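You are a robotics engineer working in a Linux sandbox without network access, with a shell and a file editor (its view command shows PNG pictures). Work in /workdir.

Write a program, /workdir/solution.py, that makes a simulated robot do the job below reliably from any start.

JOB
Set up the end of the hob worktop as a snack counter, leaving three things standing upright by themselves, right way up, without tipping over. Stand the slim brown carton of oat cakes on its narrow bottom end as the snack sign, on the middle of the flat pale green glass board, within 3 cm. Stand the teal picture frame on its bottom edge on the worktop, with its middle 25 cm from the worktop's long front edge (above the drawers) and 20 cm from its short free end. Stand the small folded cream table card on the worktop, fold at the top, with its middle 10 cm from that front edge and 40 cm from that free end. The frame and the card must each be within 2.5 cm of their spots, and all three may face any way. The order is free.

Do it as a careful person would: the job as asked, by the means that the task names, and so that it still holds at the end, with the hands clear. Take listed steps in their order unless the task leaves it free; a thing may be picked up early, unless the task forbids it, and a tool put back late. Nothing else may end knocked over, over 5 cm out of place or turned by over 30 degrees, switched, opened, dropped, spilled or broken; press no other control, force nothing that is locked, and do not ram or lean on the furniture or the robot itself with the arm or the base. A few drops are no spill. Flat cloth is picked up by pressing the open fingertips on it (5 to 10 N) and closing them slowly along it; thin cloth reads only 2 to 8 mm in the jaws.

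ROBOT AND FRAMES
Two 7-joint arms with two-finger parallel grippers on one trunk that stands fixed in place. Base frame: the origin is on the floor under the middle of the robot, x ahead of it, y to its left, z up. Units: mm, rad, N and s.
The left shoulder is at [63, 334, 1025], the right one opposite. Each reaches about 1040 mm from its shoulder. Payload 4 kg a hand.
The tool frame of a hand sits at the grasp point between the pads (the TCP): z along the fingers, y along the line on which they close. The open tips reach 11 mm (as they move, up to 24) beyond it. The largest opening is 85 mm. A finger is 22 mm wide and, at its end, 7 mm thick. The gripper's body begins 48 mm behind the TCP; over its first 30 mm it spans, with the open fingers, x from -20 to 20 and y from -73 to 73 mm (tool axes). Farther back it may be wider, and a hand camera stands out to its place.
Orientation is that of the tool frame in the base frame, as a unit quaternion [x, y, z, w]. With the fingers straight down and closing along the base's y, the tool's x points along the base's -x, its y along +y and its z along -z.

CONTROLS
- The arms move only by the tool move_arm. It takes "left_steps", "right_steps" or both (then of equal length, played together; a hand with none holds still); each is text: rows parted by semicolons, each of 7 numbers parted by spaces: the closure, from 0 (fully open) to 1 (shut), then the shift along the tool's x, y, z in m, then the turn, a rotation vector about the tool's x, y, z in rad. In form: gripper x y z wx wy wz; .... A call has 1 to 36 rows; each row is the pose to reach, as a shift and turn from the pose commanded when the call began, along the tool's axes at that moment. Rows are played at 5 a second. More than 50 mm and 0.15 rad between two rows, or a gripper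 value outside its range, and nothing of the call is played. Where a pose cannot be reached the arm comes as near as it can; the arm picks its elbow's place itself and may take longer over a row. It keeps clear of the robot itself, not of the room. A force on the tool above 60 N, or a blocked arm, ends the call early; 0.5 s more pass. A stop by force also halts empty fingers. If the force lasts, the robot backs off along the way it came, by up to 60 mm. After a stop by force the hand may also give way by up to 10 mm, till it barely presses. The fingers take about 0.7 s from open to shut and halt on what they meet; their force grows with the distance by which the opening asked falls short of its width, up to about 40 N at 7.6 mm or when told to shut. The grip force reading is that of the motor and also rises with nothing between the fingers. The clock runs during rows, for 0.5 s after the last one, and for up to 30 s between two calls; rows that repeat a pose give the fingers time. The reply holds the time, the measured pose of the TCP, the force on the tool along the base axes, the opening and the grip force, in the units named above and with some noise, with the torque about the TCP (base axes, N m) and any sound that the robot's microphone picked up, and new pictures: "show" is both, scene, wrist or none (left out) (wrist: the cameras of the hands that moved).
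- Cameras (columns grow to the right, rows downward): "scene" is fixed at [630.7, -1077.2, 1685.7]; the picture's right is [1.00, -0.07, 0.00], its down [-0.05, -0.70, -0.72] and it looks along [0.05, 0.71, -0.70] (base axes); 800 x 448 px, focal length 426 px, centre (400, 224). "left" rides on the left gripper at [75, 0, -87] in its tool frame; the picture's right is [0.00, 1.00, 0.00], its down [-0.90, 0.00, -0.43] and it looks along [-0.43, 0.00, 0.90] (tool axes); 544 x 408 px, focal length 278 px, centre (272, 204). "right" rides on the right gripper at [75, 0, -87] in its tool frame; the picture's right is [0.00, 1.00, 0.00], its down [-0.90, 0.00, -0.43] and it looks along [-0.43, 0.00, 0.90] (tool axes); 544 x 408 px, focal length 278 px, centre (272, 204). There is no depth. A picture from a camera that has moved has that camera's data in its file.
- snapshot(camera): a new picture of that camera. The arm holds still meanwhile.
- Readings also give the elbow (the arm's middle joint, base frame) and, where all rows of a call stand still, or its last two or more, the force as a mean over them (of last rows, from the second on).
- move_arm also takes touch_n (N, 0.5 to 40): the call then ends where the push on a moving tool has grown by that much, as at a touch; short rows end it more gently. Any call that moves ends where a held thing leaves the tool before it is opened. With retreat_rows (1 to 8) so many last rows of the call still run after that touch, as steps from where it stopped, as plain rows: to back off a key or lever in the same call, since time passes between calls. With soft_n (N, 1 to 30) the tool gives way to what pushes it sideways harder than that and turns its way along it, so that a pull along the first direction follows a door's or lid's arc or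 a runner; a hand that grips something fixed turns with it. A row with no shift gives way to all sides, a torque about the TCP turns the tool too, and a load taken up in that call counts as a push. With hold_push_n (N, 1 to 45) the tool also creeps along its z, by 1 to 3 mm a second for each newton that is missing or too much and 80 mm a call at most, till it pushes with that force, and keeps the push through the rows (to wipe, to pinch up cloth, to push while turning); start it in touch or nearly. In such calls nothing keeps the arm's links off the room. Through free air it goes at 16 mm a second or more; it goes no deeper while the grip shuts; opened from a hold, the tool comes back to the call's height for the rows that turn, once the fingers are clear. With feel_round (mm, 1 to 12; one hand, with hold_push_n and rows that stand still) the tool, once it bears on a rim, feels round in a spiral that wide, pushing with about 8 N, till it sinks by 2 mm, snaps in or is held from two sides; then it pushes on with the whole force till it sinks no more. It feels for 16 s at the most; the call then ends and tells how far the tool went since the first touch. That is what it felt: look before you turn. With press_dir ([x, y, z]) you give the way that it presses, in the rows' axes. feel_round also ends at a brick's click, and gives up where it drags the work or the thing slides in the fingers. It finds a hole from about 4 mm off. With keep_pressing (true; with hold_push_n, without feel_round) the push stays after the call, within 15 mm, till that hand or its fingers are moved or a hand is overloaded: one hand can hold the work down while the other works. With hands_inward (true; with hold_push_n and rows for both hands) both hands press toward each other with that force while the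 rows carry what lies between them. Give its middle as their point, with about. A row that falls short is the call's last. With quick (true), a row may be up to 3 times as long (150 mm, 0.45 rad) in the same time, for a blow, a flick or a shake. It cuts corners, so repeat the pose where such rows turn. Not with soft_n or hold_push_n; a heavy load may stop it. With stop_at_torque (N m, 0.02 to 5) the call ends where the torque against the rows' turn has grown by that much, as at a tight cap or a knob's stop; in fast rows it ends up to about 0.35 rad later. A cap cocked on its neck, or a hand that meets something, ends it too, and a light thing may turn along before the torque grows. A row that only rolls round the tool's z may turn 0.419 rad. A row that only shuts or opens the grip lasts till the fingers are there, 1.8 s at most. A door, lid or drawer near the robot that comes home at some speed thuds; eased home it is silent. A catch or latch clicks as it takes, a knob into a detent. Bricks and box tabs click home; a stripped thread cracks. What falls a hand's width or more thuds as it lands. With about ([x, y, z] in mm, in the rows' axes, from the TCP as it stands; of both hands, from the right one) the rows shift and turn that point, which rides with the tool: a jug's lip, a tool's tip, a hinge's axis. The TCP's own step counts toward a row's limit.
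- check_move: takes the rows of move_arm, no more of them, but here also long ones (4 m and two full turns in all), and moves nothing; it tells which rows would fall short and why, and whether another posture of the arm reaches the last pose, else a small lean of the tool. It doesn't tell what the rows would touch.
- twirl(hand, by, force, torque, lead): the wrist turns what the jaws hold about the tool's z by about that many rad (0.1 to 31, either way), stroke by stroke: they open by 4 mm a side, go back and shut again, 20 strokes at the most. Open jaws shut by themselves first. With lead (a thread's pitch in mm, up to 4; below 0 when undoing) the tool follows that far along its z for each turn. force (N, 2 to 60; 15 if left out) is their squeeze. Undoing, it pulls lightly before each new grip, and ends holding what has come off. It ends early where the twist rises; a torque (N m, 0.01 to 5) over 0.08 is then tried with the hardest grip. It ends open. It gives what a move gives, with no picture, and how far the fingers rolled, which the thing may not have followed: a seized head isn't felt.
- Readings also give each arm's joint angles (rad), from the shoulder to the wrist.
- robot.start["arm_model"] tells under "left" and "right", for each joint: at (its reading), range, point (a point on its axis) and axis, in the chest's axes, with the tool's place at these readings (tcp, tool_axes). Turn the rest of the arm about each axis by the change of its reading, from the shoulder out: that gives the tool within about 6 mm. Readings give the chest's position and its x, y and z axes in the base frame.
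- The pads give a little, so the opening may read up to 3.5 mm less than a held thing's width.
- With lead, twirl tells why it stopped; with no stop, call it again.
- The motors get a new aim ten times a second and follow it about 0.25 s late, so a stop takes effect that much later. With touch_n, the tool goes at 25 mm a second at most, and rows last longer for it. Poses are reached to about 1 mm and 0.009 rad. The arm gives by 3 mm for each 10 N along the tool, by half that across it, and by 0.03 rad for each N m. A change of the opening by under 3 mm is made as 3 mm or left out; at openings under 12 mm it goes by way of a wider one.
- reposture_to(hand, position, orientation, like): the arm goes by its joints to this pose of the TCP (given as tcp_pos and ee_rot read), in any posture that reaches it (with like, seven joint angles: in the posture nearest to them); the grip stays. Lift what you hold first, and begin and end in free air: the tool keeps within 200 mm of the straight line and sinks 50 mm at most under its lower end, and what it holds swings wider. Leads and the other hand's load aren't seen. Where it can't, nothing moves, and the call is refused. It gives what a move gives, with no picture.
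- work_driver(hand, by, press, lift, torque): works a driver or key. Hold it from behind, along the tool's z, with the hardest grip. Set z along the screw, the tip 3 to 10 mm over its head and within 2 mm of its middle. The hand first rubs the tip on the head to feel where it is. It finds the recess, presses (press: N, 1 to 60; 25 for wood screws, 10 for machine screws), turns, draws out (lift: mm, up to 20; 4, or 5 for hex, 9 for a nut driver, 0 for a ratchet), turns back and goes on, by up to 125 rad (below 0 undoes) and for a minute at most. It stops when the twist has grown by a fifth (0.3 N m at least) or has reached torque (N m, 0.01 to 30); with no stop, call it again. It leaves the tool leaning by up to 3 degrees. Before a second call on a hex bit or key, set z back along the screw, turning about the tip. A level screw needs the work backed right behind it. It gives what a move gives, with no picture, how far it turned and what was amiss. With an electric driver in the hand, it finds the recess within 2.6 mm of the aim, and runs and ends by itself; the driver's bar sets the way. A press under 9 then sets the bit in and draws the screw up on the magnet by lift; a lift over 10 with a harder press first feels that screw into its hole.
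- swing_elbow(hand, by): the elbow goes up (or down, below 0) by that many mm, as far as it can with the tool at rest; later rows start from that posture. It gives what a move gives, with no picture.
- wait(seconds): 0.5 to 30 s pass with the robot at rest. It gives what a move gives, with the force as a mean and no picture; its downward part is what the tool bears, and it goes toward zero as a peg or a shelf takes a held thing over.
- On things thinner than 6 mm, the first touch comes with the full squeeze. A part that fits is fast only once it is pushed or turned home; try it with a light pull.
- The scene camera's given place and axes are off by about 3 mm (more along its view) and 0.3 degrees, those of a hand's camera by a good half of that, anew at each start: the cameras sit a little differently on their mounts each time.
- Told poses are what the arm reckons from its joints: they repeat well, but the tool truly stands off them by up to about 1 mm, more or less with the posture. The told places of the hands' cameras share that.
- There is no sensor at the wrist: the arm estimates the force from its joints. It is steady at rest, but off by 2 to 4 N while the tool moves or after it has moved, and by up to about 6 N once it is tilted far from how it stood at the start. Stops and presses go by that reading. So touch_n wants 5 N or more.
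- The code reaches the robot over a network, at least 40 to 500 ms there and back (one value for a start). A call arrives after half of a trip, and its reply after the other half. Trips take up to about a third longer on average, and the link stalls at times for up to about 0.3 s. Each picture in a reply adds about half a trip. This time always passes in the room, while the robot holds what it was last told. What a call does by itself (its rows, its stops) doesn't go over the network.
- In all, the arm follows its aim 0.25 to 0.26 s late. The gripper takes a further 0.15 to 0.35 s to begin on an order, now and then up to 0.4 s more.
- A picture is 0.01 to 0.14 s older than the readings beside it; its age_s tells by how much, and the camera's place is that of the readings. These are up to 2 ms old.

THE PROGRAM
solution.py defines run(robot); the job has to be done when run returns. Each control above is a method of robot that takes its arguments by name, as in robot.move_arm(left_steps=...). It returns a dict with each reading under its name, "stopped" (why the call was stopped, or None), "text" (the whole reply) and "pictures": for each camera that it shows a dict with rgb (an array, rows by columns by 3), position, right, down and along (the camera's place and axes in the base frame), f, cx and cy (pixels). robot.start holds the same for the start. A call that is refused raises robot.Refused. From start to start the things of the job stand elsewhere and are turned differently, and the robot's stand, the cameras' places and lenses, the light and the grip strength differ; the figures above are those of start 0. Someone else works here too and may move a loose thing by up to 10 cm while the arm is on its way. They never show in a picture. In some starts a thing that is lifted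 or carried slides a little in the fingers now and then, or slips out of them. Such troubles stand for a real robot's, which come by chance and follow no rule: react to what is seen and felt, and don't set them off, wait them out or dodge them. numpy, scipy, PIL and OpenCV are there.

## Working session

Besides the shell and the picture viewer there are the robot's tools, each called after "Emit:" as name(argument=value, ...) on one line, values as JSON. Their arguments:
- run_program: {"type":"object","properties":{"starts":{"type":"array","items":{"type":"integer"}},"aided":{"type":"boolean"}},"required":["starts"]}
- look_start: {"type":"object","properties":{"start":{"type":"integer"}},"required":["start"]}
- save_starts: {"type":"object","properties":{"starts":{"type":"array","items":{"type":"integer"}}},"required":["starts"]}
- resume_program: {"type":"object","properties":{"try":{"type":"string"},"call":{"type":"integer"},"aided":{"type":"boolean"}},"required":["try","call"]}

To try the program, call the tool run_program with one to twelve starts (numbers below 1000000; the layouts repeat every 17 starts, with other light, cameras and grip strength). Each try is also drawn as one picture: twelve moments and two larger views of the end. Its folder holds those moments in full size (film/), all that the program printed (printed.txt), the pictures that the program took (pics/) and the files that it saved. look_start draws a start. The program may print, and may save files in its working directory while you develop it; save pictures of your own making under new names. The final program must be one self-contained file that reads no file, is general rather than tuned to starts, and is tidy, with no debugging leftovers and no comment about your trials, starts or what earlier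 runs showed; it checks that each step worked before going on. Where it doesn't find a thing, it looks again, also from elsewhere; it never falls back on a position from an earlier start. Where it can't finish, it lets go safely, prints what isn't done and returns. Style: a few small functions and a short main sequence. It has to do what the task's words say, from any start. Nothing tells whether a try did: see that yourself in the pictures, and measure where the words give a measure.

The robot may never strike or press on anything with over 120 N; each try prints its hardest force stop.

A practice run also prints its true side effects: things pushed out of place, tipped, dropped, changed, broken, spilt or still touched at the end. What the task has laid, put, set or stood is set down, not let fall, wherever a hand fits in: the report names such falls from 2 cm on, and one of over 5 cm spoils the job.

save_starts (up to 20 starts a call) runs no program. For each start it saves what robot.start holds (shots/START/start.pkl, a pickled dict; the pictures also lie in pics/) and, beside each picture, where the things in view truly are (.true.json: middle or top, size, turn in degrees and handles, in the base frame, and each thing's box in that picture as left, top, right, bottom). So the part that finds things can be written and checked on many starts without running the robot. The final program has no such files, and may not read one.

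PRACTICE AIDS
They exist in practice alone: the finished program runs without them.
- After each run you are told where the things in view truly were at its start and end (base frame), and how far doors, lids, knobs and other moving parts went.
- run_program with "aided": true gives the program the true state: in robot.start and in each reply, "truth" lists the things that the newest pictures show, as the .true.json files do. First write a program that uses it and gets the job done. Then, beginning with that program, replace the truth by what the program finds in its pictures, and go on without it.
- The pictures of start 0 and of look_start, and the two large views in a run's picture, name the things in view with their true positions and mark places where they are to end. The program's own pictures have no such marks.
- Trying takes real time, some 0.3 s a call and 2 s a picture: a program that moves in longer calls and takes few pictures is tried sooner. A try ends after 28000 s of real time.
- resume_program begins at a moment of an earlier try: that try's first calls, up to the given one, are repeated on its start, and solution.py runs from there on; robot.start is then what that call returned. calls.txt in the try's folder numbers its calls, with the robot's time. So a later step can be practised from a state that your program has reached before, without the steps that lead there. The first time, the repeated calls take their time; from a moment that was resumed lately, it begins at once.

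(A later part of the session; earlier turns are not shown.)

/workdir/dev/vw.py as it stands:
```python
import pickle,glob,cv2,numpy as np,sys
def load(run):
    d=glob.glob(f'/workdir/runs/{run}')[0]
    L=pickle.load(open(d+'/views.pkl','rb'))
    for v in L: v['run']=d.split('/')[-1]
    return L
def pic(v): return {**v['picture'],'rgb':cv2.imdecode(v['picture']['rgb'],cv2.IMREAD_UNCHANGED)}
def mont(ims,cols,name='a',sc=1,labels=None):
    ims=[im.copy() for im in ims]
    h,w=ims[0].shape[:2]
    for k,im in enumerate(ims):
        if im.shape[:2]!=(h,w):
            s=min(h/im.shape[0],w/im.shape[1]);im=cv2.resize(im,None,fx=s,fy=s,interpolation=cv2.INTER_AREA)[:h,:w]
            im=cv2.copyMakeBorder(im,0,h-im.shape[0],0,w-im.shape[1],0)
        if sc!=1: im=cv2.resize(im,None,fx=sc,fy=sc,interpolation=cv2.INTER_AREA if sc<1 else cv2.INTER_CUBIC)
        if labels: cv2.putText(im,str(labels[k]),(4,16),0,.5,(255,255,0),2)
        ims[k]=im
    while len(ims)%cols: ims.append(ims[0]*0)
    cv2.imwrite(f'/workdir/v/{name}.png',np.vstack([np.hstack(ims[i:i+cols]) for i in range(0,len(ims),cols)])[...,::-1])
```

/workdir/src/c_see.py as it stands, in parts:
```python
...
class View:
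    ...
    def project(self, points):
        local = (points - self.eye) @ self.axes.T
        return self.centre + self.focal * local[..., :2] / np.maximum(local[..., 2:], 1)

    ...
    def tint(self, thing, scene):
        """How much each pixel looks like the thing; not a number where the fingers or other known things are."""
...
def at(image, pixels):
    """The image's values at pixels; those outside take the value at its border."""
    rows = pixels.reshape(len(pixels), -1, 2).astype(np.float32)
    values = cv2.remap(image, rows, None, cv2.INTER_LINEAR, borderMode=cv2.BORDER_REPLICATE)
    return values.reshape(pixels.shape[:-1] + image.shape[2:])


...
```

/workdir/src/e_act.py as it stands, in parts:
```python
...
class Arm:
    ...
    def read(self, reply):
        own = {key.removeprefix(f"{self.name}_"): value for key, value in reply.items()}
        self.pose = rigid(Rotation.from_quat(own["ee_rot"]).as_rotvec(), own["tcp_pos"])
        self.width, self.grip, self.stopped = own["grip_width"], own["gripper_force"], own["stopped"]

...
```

```bash
cd /workdir; cat src/c_see.py
```

```text
# ---------------------------------------------------------------- seeing

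# tint:   one or more pictures of how much each pixel looks like the thing, made from a view's shades
# rim:    whether this tint ends at the edge between a face that is seen and another face
# margin: mm to either side of such an edge that still tell
Look = namedtuple("Look", "tint rim margin")
LOOKS = {
    FRAME: Look(lambda view: [np.clip(np.minimum(-view.red / 0.2, view.yellow / 0.3), 0, 1)],
                lambda face, other: True, 6),
    CARTON: Look(lambda view: [np.clip((view.red - 0.3) / 0.17, 0, 1)],
                 lambda face, other: face in (2, 4, 5), 8),
    CARD: Look(lambda view: [np.clip(view.yellow, -0.06, 0.25) / 0.07, view.glare / 20],
               lambda face, other: face in (1, 2) or other in (1, 2), 5),
    BOARD: Look(lambda view: [np.clip(view.yellow, -0.06, 0.4) / 0.15],
                lambda face, other: face == 2, 20),
    WORKTOP: Look(lambda view: [view.light / 0.6],
                  lambda face, other: face == 2 and other in (3, 4), 14),
}
# How far a pose may be off: mm along and rad about the thing's x, y and z.
STANDING = np.array([12, 12, 0.3, 0.001, 0.001, 0.15])
HELD = np.array([8, 1.5, 8, 0.006, 0.08, 0.01])
# quality: 0 to 1;  weight: the more of the thing is shown and the better, the more
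Fit = namedtuple("Fit", "quality weight pose")
# The least quality that counts in one view, that will do where a thing is expected, and where it is searched for.
FAINT, FAIR, CLEAR = 0.45, 0.55, 0.66
STRIP = (44.5, 49.5), (-26.5, 7.5)               # the light strip on an open finger, along the tool's y and z
WORKTOP_COLOUR = np.array([1.16, 1, 0.83])       # red, green and blue in white light
EDGE_COLOURS = np.float32([[0.33, 0.33, 0.33], [1.2, -1.2, 0], [-1.8, 3.2, -1.4]]).T    # light, red and yellow


class View:
    """A picture with its camera's place, and the part of it that the camera's own fingers leave free."""

    def __init__(self, picture, tool, width, mount=None, gains=1):
        self.eye = np.float32(picture["position"] if mount is None else apply(tool, mount[None])[0])
        self.axes = np.array([picture[key] for key in ("right", "down", "along")], np.float32)
        self.focal, self.centre = picture["f"], np.float32([picture["cx"], picture["cy"]]) - 0.5
        raw = cv2.GaussianBlur(picture["rgb"].astype(np.float32), (0, 0), 0.8)
        self.rgb = (raw + 8) * np.float32(gains)
        self.colours = self.rgb @ EDGE_COLOURS
        r, g, b = np.log(self.rgb).transpose(2, 0, 1)
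        self.light, self.red, self.yellow = g, r - g, g - b - 1.3 * (r - g)
        self.glare = np.maximum(0, raw.min(axis=2) - 195)    # where too much light washes the colours out
        self.free = np.pad(np.ones(np.subtract(g.shape, 6), np.uint8), 3)
        for solid in finger_solids(width):
            self.cover(self.free, apply(tool, solid))

    def project(self, points):
        local = (points - self.eye) @ self.axes.T
        return self.centre + self.focal * local[..., :2] / np.maximum(local[..., 2:], 1)

    def cover(self, mask, corners):
        if np.all((corners - self.eye) @ self.axes[2] > 5):
            hull = cv2.convexHull(self.project(corners).round().astype(np.int32))
            cv2.fillConvexPoly(mask, hull, 0)
            cv2.polylines(mask, [hull], True, 0, 6)

    def tint(self, thing, scene):
        """How much each pixel looks like the thing; not a number where the fingers or other known things are."""
        mask = self.free.copy()
        for other in JOB + (BOARD,) * (thing is CARD):
            for part in other.parts if other is not thing and other in scene else ():
                self.cover(mask, apply(scene[other], part.corners))
        return np.where(mask[..., None], np.dstack(LOOKS[thing].tint(self)), np.float32(np.nan))


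def finger_solids(width):
    """Corners of convex solids round the pads, their links and the palm, in the tool frame."""
    pad, tip = width / 2, 24 - 13 * (width / 85) ** 3
    outlines = [(11.5, [(pad, tip), (pad + 8, tip), (pad + 18, tip - 25), (pad + 18, tip - 45), (pad, tip - 38)]),
                (19, [(pad + 2, tip - 36), (pad + 25, tip - 36), (64 + pad / 3, -50), (pad / 2 + 2, -55)]),
                (23, [(0, -48), (45, -48), (45, -60), (0, -60)])]
    return [np.array([(x, side * y, z) for x in (-half, half) for y, z in outline])
            for half, outline in outlines for side in (-1, 1)]


def at(image, pixels):
    """The image's values at pixels; those outside take the value at its border."""
    rows = pixels.reshape(len(pixels), -1, 2).astype(np.float32)
    values = cv2.remap(image, rows, None, cv2.INTER_LINEAR, borderMode=cv2.BORDER_REPLICATE)
    return values.reshape(pixels.shape[:-1] + image.shape[2:])


def leftward(directions):
    """Unit vectors to the left of directions in a picture."""
    return directions[..., ::-1] * np.float32([1, -1]) / (norm(directions, axis=-1, keepdims=True) + 1e-9)


def white_balance(view, worktop):
    """Gains for red, green and blue that give the worktop its usual colour in this camera."""
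    pixels = view.project(apply(worktop, lattice(WORKTOP, (20, 600), (20, 320), 0)))
    colours = at(view.rgb, pixels[at(view.free, pixels) > 0])
    bright = colours[colours.sum(1) > 0.6 * np.median(colours.sum(1))]
    return WORKTOP_COLOUR / np.median(bright / bright[:, 1:2], axis=0)


def camera_mount(view, tool):
    """Where the camera really sits in the tool frame, from the light strips on the open fingers."""
    (near, far), (low, high) = STRIP
    marks = [(y, z, way, 0) for z in np.linspace(low + 2, -4, 8) for y, way in ((near, 1), (far, -1))]
    marks += [(y, z, 0, way) for y in np.linspace(near - 1.5, far - 1, 4) for z, way in ((low, 1), (high, -1))]
    points = np.array([(11, side * y, z) for side in (-1, 1) for y, z, _, _ in marks])
    inward = np.array([(0, side * y, z) for side in (-1, 1) for _, _, y, z in marks])
    best = np.zeros(3)
    for spacing, margin in ((0.8, 1), (0.15, 0.5)):
        errors = best + spacing * np.array(list(itertools.product(range(-11, 12), repeat=3)))
        inside, outside = (at(view.rgb[..., 1], view.project(apply(tool, points + way * inward - errors[:, None])))
                           for way in (margin, -margin))
        step = np.where(inward[:, 1], inside - outside, abs(inside - outside))
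        best = errors[np.argmax(step.sum(1))]
    return apply(inv(tool), view.eye[None])[0] + best


def facing(prism, poses, eye):
    """For each pose and face, whether the eye sees the face from outside."""
    local = np.einsum("...ji,...j->...i", poses[..., :3, :3], eye - poses[..., :3, 3])
    return local @ prism.normals.T > prism.offsets


@functools.cache
def probes(thing):
    """The two ends of each short piece of the tint's rim, and the faces to its left and right."""
    prism, look = thing.parts[0], LOOKS[thing]
    found = [(*ends, face, other) for a, b, face, other in prism.edges if look.rim(face, other)
             for ends in itertools.pairwise(np.linspace(a, b, round(norm(b - a) / look.margin / 3) + 2))]
    starts, ends, face, other = zip(*found)
    return np.float32(starts), np.float32(ends), list(face), list(other)


def outline_match(thing, poses, view, tint, margin):
    """For each pose, how many pixels of its outline are in view, and how many part its tint from the rest."""
    starts, ends, face, other = probes(thing)
    shown, matched = [], []
    for some in np.array_split(np.float32(poses), len(poses) // 2000 + 1):
        placed, seen = apply(some, starts), facing(thing.parts[0], some, view.eye)
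        a, b = view.project(placed), view.project(apply(some, ends))
        inward = leftward(b - a) * np.maximum(1.5, margin * view.focal / norm(placed - view.eye, axis=2))[..., None]
        step = (at(tint, (a + b) / 2 + inward) - at(tint, (a + b) / 2 - inward)).max(-1)
        length = norm(b - a, axis=2) * (seen[:, face] & (~seen[:, other] | (thing not in JOB)) & ~np.isnan(step))
        shown.append(length.sum(1))
        matched.append(np.nansum(length * np.clip(step, -0.5, 1), axis=1))
    return np.concatenate(shown), np.concatenate(matched)


def outline_share(*arguments):
    shown, matched = outline_match(*arguments)
    return matched / (shown + 15)


def nudged(pose, steps):
    """The pose after each step (mm along, rad about its own axes)."""
    moves = np.tile(np.eye(4), (len(steps), 1, 1))
    moves[:, :3, :3], moves[:, :3, 3] = Rotation.from_rotvec(steps[:, 3:]).as_matrix(), steps[:, :3]
    return pose @ moves


def fit_outline(thing, pose, view, tint, freedom):
    """Search round a pose, ever more finely, in the three ways in which it is freest."""
    radius = norm(thing.parts[0].corners, axis=1).max() / 2
    steps = np.zeros((7 ** 3, 6))
    steps[:, freedom > (5, 5, 5, 0.05, 0.05, 0.05)] = list(itertools.product(range(-3, 4), repeat=3))
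    for margin in LOOKS[thing].margin * np.array([1, 0.5, 0.25]):
        poses = nudged(pose, steps * margin * 0.6 / (1, 1, 1, radius, radius, radius))
        pose = poses[np.argmax(outline_share(thing, poses, view, tint, margin) - 0.003 * (steps ** 2).sum(1))]
    return pose


def edge_marks(thing, pose, view, tint):
    """Short pieces of the thing's edges that the view shows: five points each, in the thing's frame."""
    prism, rim = thing.parts[0], LOOKS[thing].rim
    seen, pieces = facing(prism, pose, view.eye), [np.empty((0, 5, 3))]
    for a, b, face, other in prism.edges:
        doubled = seen[other] and other < face and (rim(other, face) or thing is CARTON)
        if seen[face] and (rim(face, other) or thing is CARTON) and not doubled:
            line = dots(a, b, 0.25)
            pixels = view.project(apply(pose, line))
            run = np.r_[0, np.cumsum(np.minimum(norm(np.diff(pixels, axis=0), axis=1), 3))]
            points = line[np.searchsorted(run, np.arange(2, run[-1] - 2, 2.5))]
            pieces.append(points[:len(points) // 5 * 5].reshape(-1, 5, 3))
    pieces = np.vstack(pieces)
    return pieces[~np.isnan(at(tint, view.project(apply(pose, pieces)))).any((1, 2))] if len(pieces) else pieces


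def edge_offsets(view, pose, pieces, reach):
    """For each piece its normal in the picture, the pixels along it to the likeliest edge, and its strength."""
    pixels = view.project(apply(pose, pieces))
    normal = leftward(pixels[:, -1] - pixels[:, 0])
    across = np.arange(-2 * reach - 1, 2 * reach + 1.1, 0.25)
    profile = at(view.colours, pixels[:, :, None] + normal[:, None, None] * across[:, None]).mean(1)
    slope, across = norm(profile[:, 8:] - profile[:, :-8], axis=2) / 2, across[4:-4]
    peak = (slope >= np.roll(slope, 1, 1)) & (slope >= np.roll(slope, -1, 1))
    peak[:, [0, -1]] = False
    strength = peak * slope ** 2 / (slope ** 2 + 30)
    best = np.argmax(strength * slope ** 0.25 * np.exp(-0.5 * (across / reach) ** 2), axis=1)
    return normal, across[best], strength[np.arange(len(best)), best]


def fit_edges(guess, view, pieces, freedom, first_reach):
    """Draw the pose onto the picture's edges, heeding stray ones less and less."""
    pose, total = guess, np.zeros(6)
    for reach in np.geomspace(first_reach, 1.5, 7):
        normal, offset, strength = edge_offsets(view, pose, pieces, reach)
        moved = view.project(apply(nudged(pose, np.diag(freedom) / 100), pieces[:, 2]))
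        slope = 100 * ((moved - view.project(apply(pose, pieces[:, 2]))) * normal).sum(2)
        step = np.zeros(6)
        for _ in range(4):
            weighted = slope * strength / (1 + ((offset - step @ slope) / (0.6 * reach)) ** 2) ** 2
            step = np.linalg.solve(weighted @ slope.T + np.eye(6), weighted @ offset - total)
        total += step
        pose = nudged(guess, total[None] * freedom)[0]
    return pose


def judge(thing, pose, view, tint):
    """How well a view shows the thing at a pose, by its edges and by its tint."""
    pieces = edge_marks(thing, pose, view, tint)
    if len(pieces) < 4:
        return Fit(0, 0, pose)
    _, offset, strength = edge_offsets(view, pose, pieces, 1.5)
    edges = strength[abs(offset) < 2].sum() / (len(pieces) + 2)
    quality = (edges + outline_share(thing, pose[None], view, tint, LOOKS[thing].margin / 2)[0]) / 2
    return Fit(quality, max(0, quality - FAINT) ** 2 * len(pieces), pose)


def fit(thing, view, guess, scene, freedom):
    """The best fit near a guess in one view."""
    tint, fits = view.tint(thing, scene), [Fit(0, 0, guess)]
    for start in (guess, fit_outline(thing, guess, view, tint, freedom)):
        pieces = edge_marks(thing, start, view, tint)
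        for reach in (5, 20) if len(pieces) >= 4 else ():
            fits.append(judge(thing, fit_edges(start, view, pieces, freedom, reach), view, tint))
    return max(fits, key=lambda found: found.quality)


def blend(thing, views, guess, scene, freedom):
    """The fits near a guess in several views, taken together: views that agree add to the quality."""
    qualities, weights, poses = zip(*(fit(thing, view, guess, scene, freedom) for view in views))
    if not any(weights):
        return Fit(0, 0, None)
    steps = [np.r_[step[:3, 3], rotvec(step)] for step in inv(guess) @ np.array(poses)]
    quality = FAINT + sum(max(0, quality - FAINT) for quality in qualities)
    return Fit(quality, sum(weights), nudged(guess, np.average(steps, 0, weights)[None])[0])


def follow(thing, views, guess, scene, freedom=STANDING):
    """The thing's pose near a guess, or None if the views don't show it there."""
    found = blend(thing, views, guess, scene, freedom)
    return found.pose if found.quality > FAIR else None


def best_of(thing, poses, views, scene):
    """The pose, near one of many, at which the views clearly show the thing; None if they don't."""
    matches = [outline_match(thing, poses, view, view.tint(thing, scene), LOOKS[thing].margin) for view in views]
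    score, fits = sum(matched - 0.3 * shown for shown, matched in matches), []
    for _ in range(4):
        guess = poses[np.argmax(score)]
        fits.append(blend(thing, views, guess, scene, STANDING))
        score[(norm(poses[:, :3, 3] - guess[:3, 3], axis=1) < 20) & (poses[:, :3, 0] @ guess[:3, 0] > 0.9)] = -np.inf
    best = max(fits, key=lambda found: found.weight)
    return best.pose if best.quality > CLEAR else None


def spread(thing, places, degrees):
    """Upright poses at all these places, turned in all ways within a range, as densely as the search needs."""
    step = 60 * LOOKS[thing].margin / np.abs(thing.parts[0].corners[:, :2]).max()
    poses = np.tile([turn("z", angle) for angle in np.arange(*degrees, step)], (len(places), 1, 1, 1))
    poses[..., :3, 3] = places[:, None]
    return poses.reshape(-1, 4, 4)


def lattice(thing, xs, ys, z):
    step = 1.4 * LOOKS[thing].margin
    return np.array([(x, y, z) for x in np.arange(*xs, step) for y in np.arange(*ys, step)])


def worktop_in(view):
    """Search the middle of a view for the worktop's free front corner."""
    places = lattice(WORKTOP, (0, 500), (-250, 400), TOP)
    places = places[np.all(abs(view.project(places) - view.centre) < view.centre - 25, axis=1)]
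    return best_of(WORKTOP, spread(WORKTOP, places, (-70, -20)), [view], {})


def locate(thing, views, scene):
    """Search the whole worktop for a thing that stands on it or on the board."""
    places = apply(scene["worktop"], lattice(thing, (10, 1050), (10, 480), 0))
    places = places[RACK.distance(scene["worktop"] @ RACK_PLACE, places + (0, 0, 50)) > 0]
    places[:, 2] = support(places, scene)
    likeness = 0
    for view in views:
        tint = view.tint(thing, scene).sum(-1)
        around = cv2.blur(np.nan_to_num(tint), (61, 61)) / (cv2.blur(np.float32(~np.isnan(tint)), (61, 61)) + 1e-3)
        stands_out = cv2.blur(np.nan_to_num(np.clip(tint - around, -0.3, 1)), (5, 5))
        likeness += at(stands_out, view.project(places + (0, 0, thing.height - 12)))
    places = places[np.argsort(-likeness)[:600]]
    return best_of(thing, spread(thing, places, (0, 360 if thing is FRAME else 180)), views, scene)
```

```bash
cd /workdir; cat src/d_plan.py src/e_act.py
```

```text
# ---------------------------------------------------------------- planning

SHOULDER = {"right": np.array([60, -330, 1025]), "left": np.array([60, 330, 1025])}
WRIST = 309                      # from the TCP back to the wrist
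STAND_OFF = 85                   # from a hold to where the fingers are clear above the thing
HOVER = TOP + 285                # the TCP's height in passing over the things
LIFT = 18                        # the height of a thing's foot while it is carried
ROOMY, TIGHT = 15, 3             # clearance that is plenty, and the least that will do

Move = namedtuple("Move", "thing hand hold route room")


@functools.cache
def hand_shape(opening):
    """Balls (centres in the tool frame, radii) that cover a hand with its camera."""
    pad = opening / 2
    finger = [(19, pad + 4, 4), (11, pad + 4, 4), (3, pad + 5, 5), (-6, pad + 6, 6), (-15, pad + 8, 8),
              (-25, pad + 15, 11), (-38, (pad + 75) / 2, 11), (-52, 58 + pad / 10, 11), (-70, 62, 11)]
    balls = [(x, side * y, z, r) for z, y, r in finger for x in (-7, 0, 7) for side in (-1, 1)]
    balls += [(0, y, -69, 21) for y in (-35, 0, 35)] + [(0, 0, -z, 47) for z in range(115, 330, 25)]
    balls += [(75, 0, -97, 32), (-45, 0, -115, 28), (55, -25, -170, 30), (55, 25, -170, 30)]
    balls = np.array(balls, float)
    return balls[:, :3], balls[:, 3]


def room(scene, thing, poses, points, radii=0):
    """For each pose, the clearance between the points that it carries and all that stands about."""
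    placed = apply(np.array(poses), points)
    others = [(t, scene[t]) for t in JOB if t is not thing and t in scene]
    others.append((RACK, scene["worktop"] @ RACK_PLACE))
    return np.min([(t.distance(pose, placed) - radii).min(-1) for t, pose in others], axis=0)


def within_reach(hand, tools):
    """A rough test: the wrist within the arm's span and the camera's side not toward the shoulder."""
    tools = np.array(tools)
    out = tools[:, :3, 3] - SHOULDER[hand]
    wrists = tools[:, :3, 3] - WRIST * tools[:, :3, 2]
    span = norm(wrists - SHOULDER[hand], axis=1)
    ahead = np.cross((0, 0, 1), tools[:, :3, 1])
    return np.all((span > 300) & (span < 705) & (norm(wrists[:, :2], axis=1) > 220)
                  & ((ahead * out).sum(1) > -0.25 * norm(out, axis=1)))


def way_in(thing, tool):
    """The poses above, before and at a hold; the last leg slants down in the plane between the pads."""
    upward = tool[2, :3] * (1, 0, 1)
    out = thing.slant * upward / norm(upward) - (0, 0, 1)
    before = tool @ shift(*STAND_OFF * out / norm(out))
    return [shift(z=HOVER - before[2, 3]) @ before, before, tool]


def room_to_enter(scene, thing, hand, tool):
    """Clearance of the open hand on its way in to a hold or out of it; none where it has failed twice."""
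    way = way_in(thing, tool)
    failures = sum(name == hand and close(tool, pose, 12, 8) for name, pose in scene["failures"])
    if failures >= 2 or not within_reach(hand, way):
        return -np.inf
    return room(scene, thing, along(way, 14, 5), *hand_shape(thing.opening)).min()


def room_along(scene, thing, hold, route):
    """Clearance of the thing and the hand on a route; close to its start they only have to get away."""
    centres, radii = hand_shape(thing.opening)
    points = np.vstack([thing.shell, apply(hold, centres)])
    poses = np.array(route[:1] + along(route, 15, 6))
    clear = room(scene, thing, poses, points, np.r_[np.zeros(len(thing.shell)), radii])
    near_start = np.maximum(0, 1 - norm(poses[:, :3, 3] - route[0][:3, 3], axis=1) / 40)
    return (clear + near_start * max(0, ROOMY - max(clear[0], TIGHT))).min()


def best_route(scene, thing, hand, hold, end):
    """The clearance and the corner poses of a low way to the end pose, round whatever stands between."""
    start = scene[thing]
    a, b = shift(z=LIFT) @ start, shift(z=LIFT + start[2, 3] - end[2, 3]) @ end
    grid = apply(scene["worktop"], np.array([(x, y, a[2, 3] - TOP) for x in range(80, 760, 45)
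                                             for y in range(75, 320, 40)]))
    detour = norm(grid - a[:3, 3], axis=1) + norm(grid - b[:3, 3], axis=1) - norm((a - b)[:3, 3])
    routes = [[a, b]] + [[a, rigid(rotvec(like), grid[k]), b]
                         for k in np.argsort(detour) if detour[k] < 320 for like in (a, b)]
    best = (-np.inf, None)
    for route in routes:
        if within_reach(hand, [pose @ hold for pose in route]):
            clear = room_along(scene, thing, hold, route)
            if clear > best[0] + 1:
                best = (clear, route + [end])
            if clear >= ROOMY:
                break
    return best


def plan_move(scene, thing, target, turns=(0, -20, 20, -35, 35, -60, 60, -90, 90)):
    """The roomiest way to bring a thing to a point, turned as little as need be; None if there is none."""
    best, needed = None, TIGHT
    for hand, hold in itertools.product(SHOULDER, thing.holds):
        pick = min(ROOMY, room_to_enter(scene, thing, hand, scene[thing] @ hold))
        for degrees in turns:
            if pick < needed:
                break
            end = rigid(rotvec(scene[thing]), target) @ turn("z", degrees)
            place = min(room_to_enter(scene, thing, hand, end @ hold), room(scene, thing, [end], thing.shell)[0])
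            if place >= needed:
                carry, route = best_route(scene, thing, hand, hold, end)
                if carry >= needed:
                    best = Move(thing, hand, hold, route, min(pick, place, carry))
                    needed = best.room + 3
    return best


def plan_order(scene, todo):
    """The first move of the roomiest order, and the least clearance in all of that order."""
    best = (None, -np.inf if todo else ROOMY)
    for thing in todo:
        move = plan_move(scene, thing, goal_of(thing, scene))
        if move:
            _, later = plan_order({**scene, thing: move.route[-1]}, [t for t in todo if t is not thing])
            clear = min(move.room, max(later, 0))
            if clear > best[1] + 1:
                best = (move, clear)
            if clear > ROOMY - 3:
                break
    return best


def plan_aside(scene, todo):
    """A move to a free place, or a turn on the spot, after which one of the things can go to its goal."""
    grid = apply(scene["worktop"], np.array([(x, y, 0) for x in range(90, 500, 100) for y in (90, 190, 290)]))
    for thing in [t for t in (CARD, FRAME, CARTON) if t in scene]:
        alone = {key: pose for key, pose in scene.items() if key is not thing}
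        helped = [t for t in todo if t is thing or plan_move(alone, t, goal_of(t, scene))]
        here = scene[thing][:3, 3]
        for target in sorted([here, *grid], key=lambda p: norm(p - here)) if helped else ():
            for degrees in (0, -45, 45, -90, 90):
                after = {**scene, thing: rigid(rotvec(scene[thing]), target) @ turn("z", degrees)}
                move = plan_move(scene, thing, target, [degrees])
                if move and any(plan_move(after, t, goal_of(t, scene)) for t in helped):
                    return move
    return None


# ---------------------------------------------------------------- the arms

WORKING = [-0.2, 0.6, -0.8, 1.5, 0.3, 0.8, 0.0]      # joint angles: elbow up and out, far from the joints' ends
WATCHING = {"right": [-1.3, 0.55, -1.4, 1.4, 0.1, 1.05, 0.6], "left": [0.7, -0.6, 0.5, 1.9, 0.0, 1.2, 0.5]}
# The hand, and its place over the worktop (x, y, z, heading, tilt). The first three are always visited.
LOOKOUTS = [("right", 640, -80, 320, 70, 48), ("right", 430, -90, 320, 100, 48), ("left", -130, 200, 340, 5, 55),
            ("right", 300, 30, 300, 100, 35), ("right", 500, 60, 310, 80, 32), ("right", 600, -60, 300, 105, 50)]


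class Arm:
    """One arm, moved to poses in the base frame."""

    def __init__(self, robot, name):
        self.robot, self.name = robot, name
        self.opening, self.calibrations = 85.0, []
        self.read(robot.start)

    def read(self, reply):
        own = {key.removeprefix(f"{self.name}_"): value for key, value in reply.items()}
        self.pose = rigid(Rotation.from_quat(own["ee_rot"]).as_rotvec(), own["tcp_pos"])
        self.width, self.grip, self.stopped = own["grip_width"], own["gripper_force"], own["stopped"]

    def call(self, control, **arguments):
        try:
            return getattr(self.robot, control)(**arguments)
        except self.robot.Refused as refusal:
            raise Trouble(f"the {self.name} arm refused a move: {refusal}") from None

    def steps(self, poses):
        relative = [inv(self.pose) @ pose for pose in poses]
        rows = [[1 - self.opening / 85, *step[:3, 3] / 1000, *rotvec(step)] for step in relative]
        return {f"{self.name}_steps": "; ".join(" ".join(f"{x:.5f}" for x in row) for row in rows)}

    def go(self, target, speed=150, **options):
        """Go straight to a pose at about so many mm a second, unless something stops the arm."""
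        poses = between(self.pose, target, speed / 5, speed / 25)
        for first in range(0, len(poses), 35):
            self.read(self.call("move_arm", **self.steps(poses[first:first + 35]), **options))
            if self.stopped:
                break

    def reach(self, target, speed=150, **options):
        self.go(target, speed, **options)
        if self.stopped or apart(self.pose, target)[0] > 8:
            raise Trouble(f"the {self.name} hand did not get through: {self.stopped or 'out of reach'}")

    def rise(self):
        if self.pose[2, 3] < HOVER - 5:
            self.go(shift(z=HOVER - self.pose[2, 3]) @ self.pose)

    def swing(self, target, like):
        """Go by the joints, high above the things."""
        self.rise()
        if not close(self.pose, target, 5, 2):
            self.read(self.call("reposture_to", hand=self.name, position=target[:3, 3].tolist(), like=like,
                                orientation=Rotation.from_matrix(target[:3, :3]).as_quat().tolist()))

    def can_follow(self, poses):
        return "fall short" not in self.call("check_move", **self.steps(poses))["text"]

    def fingers(self, opening):
        """Set the opening; a springy thing may halt the fingers on their way, so the order is repeated."""
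        self.opening = float(np.clip(opening, 0, 85))
        for _ in range(4):
            self.go(self.pose)
            if not self.stopped:
                break

    def look(self, calibrate_on=None):
        """Take a picture. One of the open fingers and the worktop also tells the camera's place and colour cast."""
        picture = self.call("snapshot", camera=self.name)["pictures"][self.name]
        if calibrate_on is not None:
            raw = View(picture, self.pose, self.width)
            self.calibrations.append((camera_mount(raw, self.pose), white_balance(raw, calibrate_on)))
        mount, gains = np.median(self.calibrations, axis=0) if self.calibrations else (None, 1)
        return View(picture, self.pose, self.width, mount, gains)

    def look_from(self, worktop, x, y, z, heading, tilt):
        lookout = worktop @ shift(x, y, z) @ turn("z", heading) @ turn("y", -tilt) @ FINGERS_DOWN
        self.swing(lookout, WATCHING[self.name])
        if self.opening < 85:
            self.fingers(85)
        return self.look(calibrate_on=worktop)


# ---------------------------------------------------------------- handling

def approach(arm, move, scene):
    """Bring the open fingers round the thing in short steps, looking each time whether it is still there."""
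    thing = move.thing
    arm.fingers(thing.opening)
    for left in (None, 1, 0.75, 0.5, 0.25, 0):
        _, before, tool = way_in(thing, scene[thing] @ move.hold)
        if left == 1:
            arm.reach(before)
        elif left is not None:
            arm.reach(shift(*(before - tool)[:3, 3] * left) @ tool, speed=50, touch_n=9)
        seen = follow(thing, [arm.look()], scene[thing], scene)
        if seen is None or apart(seen, scene[thing])[0] > 12:
            raise Trouble(f"the {thing.name} is no longer where it was")
        if left:
            scene[thing] = seen


def check_route(arms, move, scene):
    """Make sure that nothing has been put in the way meanwhile."""
    views = [arm.look() for arm in arms.values()]
    for other in JOB:
        if other in scene and other is not move.thing and follow(other, views, scene[other], scene) is None:
            seen = locate(other, views, scene)
            if seen is not None and apart(seen, scene[other])[0] > 20:
                scene[other] = seen
                if room_along(scene, move.thing, move.hold, move.route) < 0:
                    raise Trouble(f"the {other.name} has been put in the way")


def grip(arm, thing):
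    """Close the fingers until they squeeze firmly enough, but no more than the thing bears."""
    opening, least, most = thing.squeeze
    for tries_left in (3, 2, 1, 0):
        arm.fingers(opening)
        if least <= arm.grip <= most or not tries_left:
            break
        opening += np.clip((arm.grip - (least + most) / 2) / 3, -1.2, 1.5)
        arm.fingers(arm.width + 5)
    if arm.grip < least / 2:
        raise Trouble(f"the fingers did not get hold of the {thing.name}")


def carry(arm, move, scene):
    """Lift the thing a little and take it along its route, watching whether it slides in the fingers.

    Returns the tool's pose in the thing's frame, and whether the route's end was reached.
    """
    thing = move.thing
    first = hold = inv(scene[thing]) @ arm.pose
    seen = follow(thing, [arm.look()], scene[thing], {}, HELD)
    if seen is None:
        return hold, False
    bias = inv(seen) @ scene[thing]      # of the camera: it takes what is seen to what is there
    corners = [shift(z=LIFT) @ scene[thing], *move.route[1:-1]]
    for pose in corners[:1] + along(corners, 28, 8):
        for _ in range(4):
            aim = pose @ hold
            arm.go(aim, speed=50)
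            seen = follow(thing, [arm.look()], arm.pose @ inv(bias @ hold), {}, HELD)
            if seen is None or arm.grip < 1:
                return hold, False
            now = inv(seen @ bias) @ arm.pose
            if not close(now, hold, 2, 1.5):
                hold = now
            if not close(hold, first, 9, 8) and is_level(thing, pose, scene):
                return hold, False
            if close(arm.pose, aim, 7, 4):
                break
        else:
            return hold, False
    return hold, True


def set_down(arm, move, rest, hold):
    """Lower the held thing until it stands at its resting pose."""
    target = rest @ hold
    if move.thing is CARD:       # too light to be felt; the fingertip has to be low in the tent to get out of it
        arm.go(shift(z=0.3) @ target, speed=25, touch_n=6)
        arm.fingers(CARD.opening)
        arm.go(rest @ move.hold, speed=25, touch_n=6)
    elif arm.grip >= 1:
        arm.go(shift(z=-4) @ target, speed=15, touch_n=5)
        if arm.stopped and arm.pose[2, 3] > target[2, 3] + 2:
            arm.go(shift(z=max(-6, target[2, 3] - 2 - arm.pose[2, 3])) @ arm.pose, speed=10, touch_n=5)


def withdraw(arm, thing):
    """Let go, and leave the way the hand came in."""
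    if arm.opening < thing.opening:
        arm.fingers(thing.opening)
    if arm.pose[2, 3] < TOP + thing.height + 40:
        arm.go(way_in(thing, arm.pose)[1], speed=80)
    arm.rise()


def carry_out(arms, move, scene):
    """Take a thing, bring it to the end of its route and let go; after a slide, put it down where it is."""
    thing, arm = move.thing, arms[move.hand]
    above, *way = way_in(thing, scene[thing] @ move.hold)
    tools = [pose @ move.hold for pose in move.route]
    arm.swing(above, WORKING)
    if not arm.can_follow(way + tools + way_in(thing, tools[-1])[::-1]):
        raise Trouble(f"the arm cannot follow that way with the {thing.name}")
    try:
        approach(arm, move, scene)
        check_route(arms, move, scene)
        grip(arm, thing)
        hold, arrived = carry(arm, move, scene)
        set_down(arm, move, move.route[-1] if arrived else standing(arm.pose @ inv(hold), scene), hold)
        if not arrived:
            print(f"Looking again: the {thing.name} slid in the fingers or was held up.")
    finally:
        withdraw(arm, thing)


# ---------------------------------------------------------------- the job

MOST_MOVES = 24


def find_worktop(arm):
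    """Look down on the worktop's corner, from several places if need be."""
    for x, y in ((310, 60), (330, 200), (330, -60), (450, 80)):
        with contextlib.suppress(Trouble):
            arm.swing(shift(x, y, HOVER) @ turn("y", 180), WATCHING[arm.name])
            worktop = worktop_in(arm.look())
            if worktop is not None:
                return worktop
    raise Trouble("the worktop's corner was not found")


def survey(arms, worktop):
    """Find the things afresh; look from more places as long as one of them is not seen."""
    scene, views = {"worktop": worktop}, []
    for hand, *lookout in LOOKOUTS:
        with contextlib.suppress(Trouble):
            views.append(arms[hand].look_from(worktop, *lookout))
        for thing in (FRAME, BOARD, CARTON, CARD) if len(views) >= 3 else ():
            pose = None if thing in scene else locate(thing, views, scene)
            if pose is not None:
                scene[thing] = pose
        if scene.keys() >= {BOARD, *JOB}:
            break
    return scene


def next_move(scene):
    """The move to make next; None if there is none."""
    todo = [thing for thing in JOB if REDO < miss(thing, scene) < np.inf]
    return (plan_order(scene, todo)[0] or plan_aside(scene, todo)) if todo else None


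def run(robot):
    arms = {name: Arm(robot, name) for name in SHOULDER}
    scene, failures = {}, []
    try:
        worktop = find_worktop(arms["left"])
        for moves_left in range(MOST_MOVES, -1, -1):
            scene = {**survey(arms, worktop), "failures": failures}
            move = next_move(scene) if moves_left else None
            if move is None:
                break
            try:
                carry_out(arms, move, scene)
            except Trouble as trouble:
                print(f"Looking again: {trouble}.")
                failures += [(move.hand, pose @ move.hold) for pose in (scene[move.thing], move.route[-1])]
    except Trouble as trouble:
        print(f"Stopping: {trouble}.")
    for thing in JOB:
        if miss(thing, scene) > REDO:
            print(f"Not done: the {thing.name} was not seen standing on its spot.")
```

```bash
cd /workdir/dev; ls; cat g.sh; cat see.py; cat t_gain.py 2>/dev/null | head -80; cat bad.py; diff ../src/c_see.py src_bak2/c_see.py
```

```text
__pycache__
bad.py
build.sh
cardexp.py
cnt0
cnt1
cnt2
cnt3
cnt4
cnt5
common.py
crop.py
cx.sh
data.py
e2.py
exp.py
g.sh
kin.py
mlib.py
mont.py
p.json
see.py
slides.py
src_bak1
src_bak2
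stub_see.py
sum.py
t_cal.py
t_cal2.py
t_card.py
t_card2.py
t_col.py
t_col2.py
t_exp.py
t_gain.py
t_geo.py
t_glitch.py
t_held.py
t_loc.py
t_loc2.py
t_look.py
t_m.py
t_mc.py
t_near.py
t_one.py
t_reach.py
t_show.py
t_top.py
t_top2.py
t_wb.py
tail.py
tplan.py
vw.py
cd /workdir/dev; export OMP_NUM_THREADS=1
python3 t_gain.py 0 $1 $2 & python3 t_gain.py 1 $1 $2; wait
python3 - <<'P'
import pickle,numpy as np
A,B=[pickle.load(open(f'/tmp/g{p}.pkl','rb')) for p in(0,1)]
for k in sorted(A):
    x=np.array(A[k]+B.get(k,[]));print(k,len(x),'err',np.sort(x[:,0])[::-1][[0,1,2,len(x)//10]].round(1),*(['q',np.sort(x[:,1])[[0,1,2,len(x)//10,len(x)//2]].round(2)] if x.shape[1]>1 else []))
P
from data import *
_s=open('/workdir/src/c_see.py').read()
_s=_s.replace("    if not any(weights):","    blend.last = qualities\n    if not any(weights):").replace("    for _ in range(4):\n        guess =","    best_of.last = []\n    for _ in range(4):\n        guess =").replace("        score[(norm","        best_of.last.append((fits[-1].pose, fits[-1].weight, blend.last))\n        score[(norm")
exec(_s)
_G={}
def gains(v):
    k=(v['run'],v['cam'])
    if k not in _G:
        f=[u for u in load(v['run']) if u['cam']==v['cam'] and u['phase'][0]=='survey'][0]
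        w=mkview(f,False);_G[k]=camera_mount(w,w.tool),white_balance(w,tscene(f['truth'])['worktop'])
    return _G[k]
def mkview(v,wb=True):
    p=pic(v)
    pos,q,wd=v['hands'][v['cam']];tool=rigid(Rotation.from_quat(q).as_rotvec(),pos)
    w=View(p,tool,wd,*(gains(v) if wb else ()));w.tool=tool
    w.p={**p,'position':w.eye};return w
def edges_of(t,pose,view=None):
    E=[]
    for pr in t.parts:
        seen=facing(pr,pose,view.eye) if view else None
        E+=[apply(pose,np.array([a,b])) for a,b,i,j in pr.edges if i<j and (view is None or seen[i] or seen[j])]
    return E
def overlay(w,items,S=1,mask=False):
    im=cv2.resize(w.p['rgb'],None,fx=S,fy=S,interpolation=cv2.INTER_CUBIC)
    if mask: m=cv2.resize(w.free,None,fx=S,fy=S,interpolation=0)==0;im[m]=im[m]//2+np.uint8([90,0,90])
    for t,pose,col in items:
        if pose is not None: draw(w.p,edges_of(t,pose,w),S,col,im)
    return im
TH={v:k for k,v in NAMES.items()}
def perr(t,a,b):
    d=inv(b)@a;y=np.degrees(np.arctan2(d[1,0],d[0,0]));m=360 if t in(FRAME,WORKTOP) else 180
    return norm(d[:2,3]),(y+m/2)%m-m/2
def surveys(r):
    L=load(r);out=[];cur=[]
    for v in L:
        if v['phase'][0]=='survey':
            if v['cam']=='scene': continue
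            if cur and cur[-1]['hands'][v['cam']][0]==v['hands'][v['cam']][0] and cur[-1]['cam']==v['cam']: cur.pop()
            cur.append(v)
        elif cur: out.append(cur);cur=[]
    return out+[cur]*bool(cur)
NEW=runs('023')
from see import *
import see
np.set_printoptions(suppress=True,linewidth=200)
part,level=int(sys.argv[1]),float(sys.argv[2]);what=sys.argv[3]
RUNS=['031_start2033','028_start2011','027_start1025','026_start11','027_start16','031_start2031','026_start5','026_start9','028_start2006','029_start2020','027_start1020','024_start43'][part::2]
E={};rng=np.random.default_rng(0)
BAD=[]
def add(k,*x,w=None,note=''):
    E.setdefault(k,[]).append(x)
    if w is not None and (x[1]<(.66 if k[0] in 'st' else .58) or x[0]>12): BAD.append((f'{r[-4:]} {k} x{G["right" if k!="top" else "left"]:.2f} e{x[0]:.0f} q{x[1]:.2f} {note}',w.p['rgb']))
for r in RUNS:
    L=load(r);SS=surveys(r);G={};C={}
    for cam,v in(('right',SS[0][1]),('left',SS[0][2])):
        w=mkview(v,False);T=tscene(v['truth']);c=np.median(at(w.rgb,w.project(apply(T['worktop'],lattice(WORKTOP,(250,550),(30,120),0))))-8,0)
        G[cam]=level/max(c[1],c[2]/.84) if level else 1
        if c[1]>245: G[cam]=max(1,G[cam])
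    def mk(v,cal=True):
        p=pic(v);p['rgb']=np.uint8(np.clip(p['rgb']*G[v['cam']],0,255));pos,q,wd=v['hands'][v['cam']];tool=rigid(Rotation.from_quat(q).as_rotvec(),pos)
        w=View(p,tool,wd,*(C[v['cam']] if cal else ()));w.tool=tool;w.p=p;return w
    for cam in G:
        C[cam]=np.median([(camera_mount(w,w.tool),white_balance(w,T['worktop'])) for w in[mk(v,False) for S in SS[:2] for v in S[:3] if v['cam']==cam]],0)
        add('mount',norm(C[cam][0]-gains(SS[0][2 if cam=='left' else 0])[0]))
    if 't' in what and r[:3]>'023':
        p=worktop_in(mk(L[0],False));add('top',99 if p is None else norm((inv(T['worktop'])@p)[:2,3]-(0,4)),max(f[2][0] for f in best_of.last),w=mk(L[0],False))
    if 's' in what:
      for S in SS[:1]+SS[-1:]:
        W=[mk(v) for v in S[:3]];T=tscene(S[-1]['truth']);sc={'worktop':T['worktop']}
        for t in(FRAME,BOARD,CARTON,CARD):
            q=locate(t,W,sc);sc[t]=T[t] if q is None else q;f=max(best_of.last,key=lambda f:f[1])
            add('s '+t.name[-5:],99 if q is None else perr(t,q,T[t])[0],FAINT+np.maximum(0,np.array(f[2])-FAINT).sum(),w=W[1],note=str([round(float(fit(t,w,T[t],sc,STANDING).quality),2) for w in W])+str('' if q is None else (inv(T['worktop'])@q)[:2,3].round()))
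    if 'n' in what:
      for v in L:
        if v['phase'][0] in('approach','carry') and (v['phase'][0]=='approach' or v['call']%6<2):
            t=TH[v['phase'][1]];tr=v['truth'][v['phase'][1]]
            if tr['tilt']>2 or 'C' in what and t is not CARD: continue
            g=shift(*tr['centre'][:2],tr['centre'][2]-t.height/2)@turn('z',tr['yaw']+180);w=mk(v);near=v['phase'][0]=='approach'
            sc={k:u for k,u in tscene(v['truth']).items() if k is not t} if near else {}
            f=fit(t,w,g@shift(*rng.normal(0,2,2))if near else g,sc,STANDING if near else HELD)
            add(v['phase'][0][0]+' '+t.name[-5:],apart(f.pose,g)[0],f.quality,w=w,note='t%.2f'%outline_share(t,f.pose[None],w,w.tint(t,sc),LOOKS[t].margin/2)[0])
            if near and t is CARD:
                a=rng.uniform(0,7);d=g@shift(*rng.uniform(45,90)*np.array([np.cos(a),np.sin(a)]));f=fit(t,w,d,sc,STANDING)
                add('false card',0,-(f.quality if apart(f.pose,d)[0]<=12 else 0))
pickle.dump(E,open(f'/tmp/g{part}.pkl','wb'))
pickle.dump(BAD,open(f'/tmp/bad{part}.pkl','wb'))
from vw import *
B=sum([pickle.load(open(f'/tmp/bad{p}.pkl','rb')) for p in(0,1)],[]);seen={};out=[]
for n,im in B:
    print(n);k=n.split(' x')[0]
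    if k not in seen: seen[k]=1;out.append((n,im))
if out: mont([im for n,im in out[:12]],4,sc=.65,labels=[n.split(' x')[0] for n,im in out[:12]])
5c5
< # tint:   one or more pictures of how much each pixel looks like the thing, made from a view's shades
---
> # tint:   how much each pixel looks like the thing, from its shades (light, red, yellow)
10c10
<     FRAME: Look(lambda view: [np.clip(np.minimum(-view.red / 0.2, view.yellow / 0.3), 0, 1)],
---
>     FRAME: Look(lambda light, red, yellow: np.clip(np.minimum(-red / 0.2, yellow / 0.3), 0, 1),
12c12
<     CARTON: Look(lambda view: [np.clip((view.red - 0.3) / 0.17, 0, 1)],
---
>     CARTON: Look(lambda light, red, yellow: np.clip((red - 0.3) / 0.17, 0, 1),
14c14
<     CARD: Look(lambda view: [np.clip(view.yellow, -0.06, 0.25) / 0.07, view.glare / 20],
---
>     CARD: Look(lambda light, red, yellow: np.clip(yellow, -0.06, 0.25) / 0.07,
16c16
<     BOARD: Look(lambda view: [np.clip(view.yellow, -0.06, 0.4) / 0.15],
---
>     BOARD: Look(lambda light, red, yellow: np.clip(yellow, -0.06, 0.4) / 0.15,
18c18
<     WORKTOP: Look(lambda view: [view.light / 0.6],
---
>     WORKTOP: Look(lambda light, red, yellow: light / 0.6,
40,41c40,41
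<         raw = cv2.GaussianBlur(picture["rgb"].astype(np.float32), (0, 0), 0.8)
<         self.rgb = (raw + 8) * np.float32(gains)
---
>         self.rgb = cv2.GaussianBlur(picture["rgb"].astype(np.float32), (0, 0), 0.8) + 8
>         self.rgb *= np.float32(gains)
44,45c44
<         self.light, self.red, self.yellow = g, r - g, g - b - 1.3 * (r - g)
<         self.glare = np.maximum(0, raw.min(axis=2) - 195)    # where too much light washes the colours out
---
>         self.shades = g, r - g, g - b - 1.3 * (r - g)
66c65
<         return np.where(mask[..., None], np.dstack(LOOKS[thing].tint(self)), np.float32(np.nan))
---
>         return np.where(mask, LOOKS[thing].tint(*self.shades), np.float32(np.nan))
140c139
<         step = (at(tint, (a + b) / 2 + inward) - at(tint, (a + b) / 2 - inward)).max(-1)
---
>         step = at(tint, (a + b) / 2 + inward) - at(tint, (a + b) / 2 - inward)
183c182
<     return pieces[~np.isnan(at(tint, view.project(apply(pose, pieces)))).any((1, 2))] if len(pieces) else pieces
---
>     return pieces[~np.isnan(at(tint, view.project(apply(pose, pieces)))).any(1)] if len(pieces) else pieces
292c291
<         tint = view.tint(thing, scene).sum(-1)
---
>         tint = view.tint(thing, scene)
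```

```bash
cd /workdir; python3 - <<'P'
s=open('src/c_see.py').read()
s=s.replace("""        self.glare = np.maximum(0, raw.min(axis=2) - 195)    # where too much light washes the colours out
""","""        white = raw.min(axis=2)
        self.glare = np.maximum(0, white - max(195, np.percentile(white, 70)))    # where colours are washed out
""")
s=s.replace("""        tint = view.tint(thing, scene).sum(-1)
        around = cv2.blur(np.nan_to_num(tint), (61, 61)) / (cv2.blur(np.float32(~np.isnan(tint)), (61, 61)) + 1e-3)
        stands_out = cv2.blur(np.nan_to_num(np.clip(tint - around, -0.3, 1)), (5, 5))
        likeness += at(stands_out, view.project(places + (0, 0, thing.height - 12)))
""","""        pixels = view.project(places + (0, 0, thing.height - 12))
        likeness += np.max([at(stands_out(tint), pixels) for tint in np.moveaxis(view.tint(thing, scene), 2, 0)], axis=0)
""")
s=s.replace('''def locate(thing, views, scene):''','''def stands_out(tint):
    """How much more of a tint each spot has than its surroundings."""
    around = cv2.blur(np.nan_to_num(tint), (61, 61)) / (cv2.blur(np.float32(~np.isnan(tint)), (61, 61)) + 1e-3)
    return cv2.blur(np.nan_to_num(np.clip(tint - around, -0.3, 1)), (5, 5))


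def locate(thing, views, scene):''')
open('src/c_see.py','w').write(s)
P
cd dev; time sh g.sh 275 s; python3 bad.py; sh g.sh 0 s; python3 bad.py
```

```text
mount 24 err [0.3 0.3 0.3 0.3]
s  card 24 err [277.2  99.   99.   99. ] q [0.45 0.45 0.46 0.46 0.98]
s arton 24 err [99.   3.3  3.1  3.1] q [0.58 0.78 0.79 0.79 1.08]
s board 24 err [8.1 5.2 4.9 4.9] q [0.87 1.08 1.13 1.13 1.42]
s frame 24 err [4.6 3.5 3.5 3.5] q [0.85 0.9  0.94 0.94 1.06]
1025 s  card x1.09 e99 q0.49 [0.0, 0.73, 0.59]
rt16 s  card x1.13 e99 q0.45 [0.0, 0.7, 0.45]
art5 s  card x1.42 e99 q0.56 [0.0, 0.77, 0.37]
2006 s  card x1.28 e99 q0.47 [0.0, 0.73, 0.35]
1020 s  card x1.13 e99 q0.45 [0.0, 0.79, 0.32]
2031 s  card x2.10 e99 q0.59 [0.0, 0.77, 0.31]
2031 s arton x2.10 e99 q0.58 [0.64, 0.73, 0.0]
2031 s  card x2.10 e99 q0.63 [0.37, 0.45, 0.17]
2020 s  card x1.52 e277 q0.80 [0.0, 0.78, 0.23][523.  26.]
rt43 s  card x1.47 e99 q0.46 [0.0, 0.66, 0.47]
mount 24 err [0.3 0.3 0.2 0.2]
s  card 24 err [3.8 3.6 3.  3. ] q [0.74 0.79 0.85 0.85 1.02]
s arton 24 err [3.3 3.2 2.9 2.9] q [0.78 0.78 0.85 0.85 1.18]
s board 24 err [5.1 5.  4.9 4.9] q [1.24 1.24 1.25 1.25 1.66]
s frame 24 err [4.4 4.  3.3 3.3] q [1.   1.   1.01 1.01 1.14]
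real	1m30.184s
user	2m53.802s
sys	0m2.803s
```

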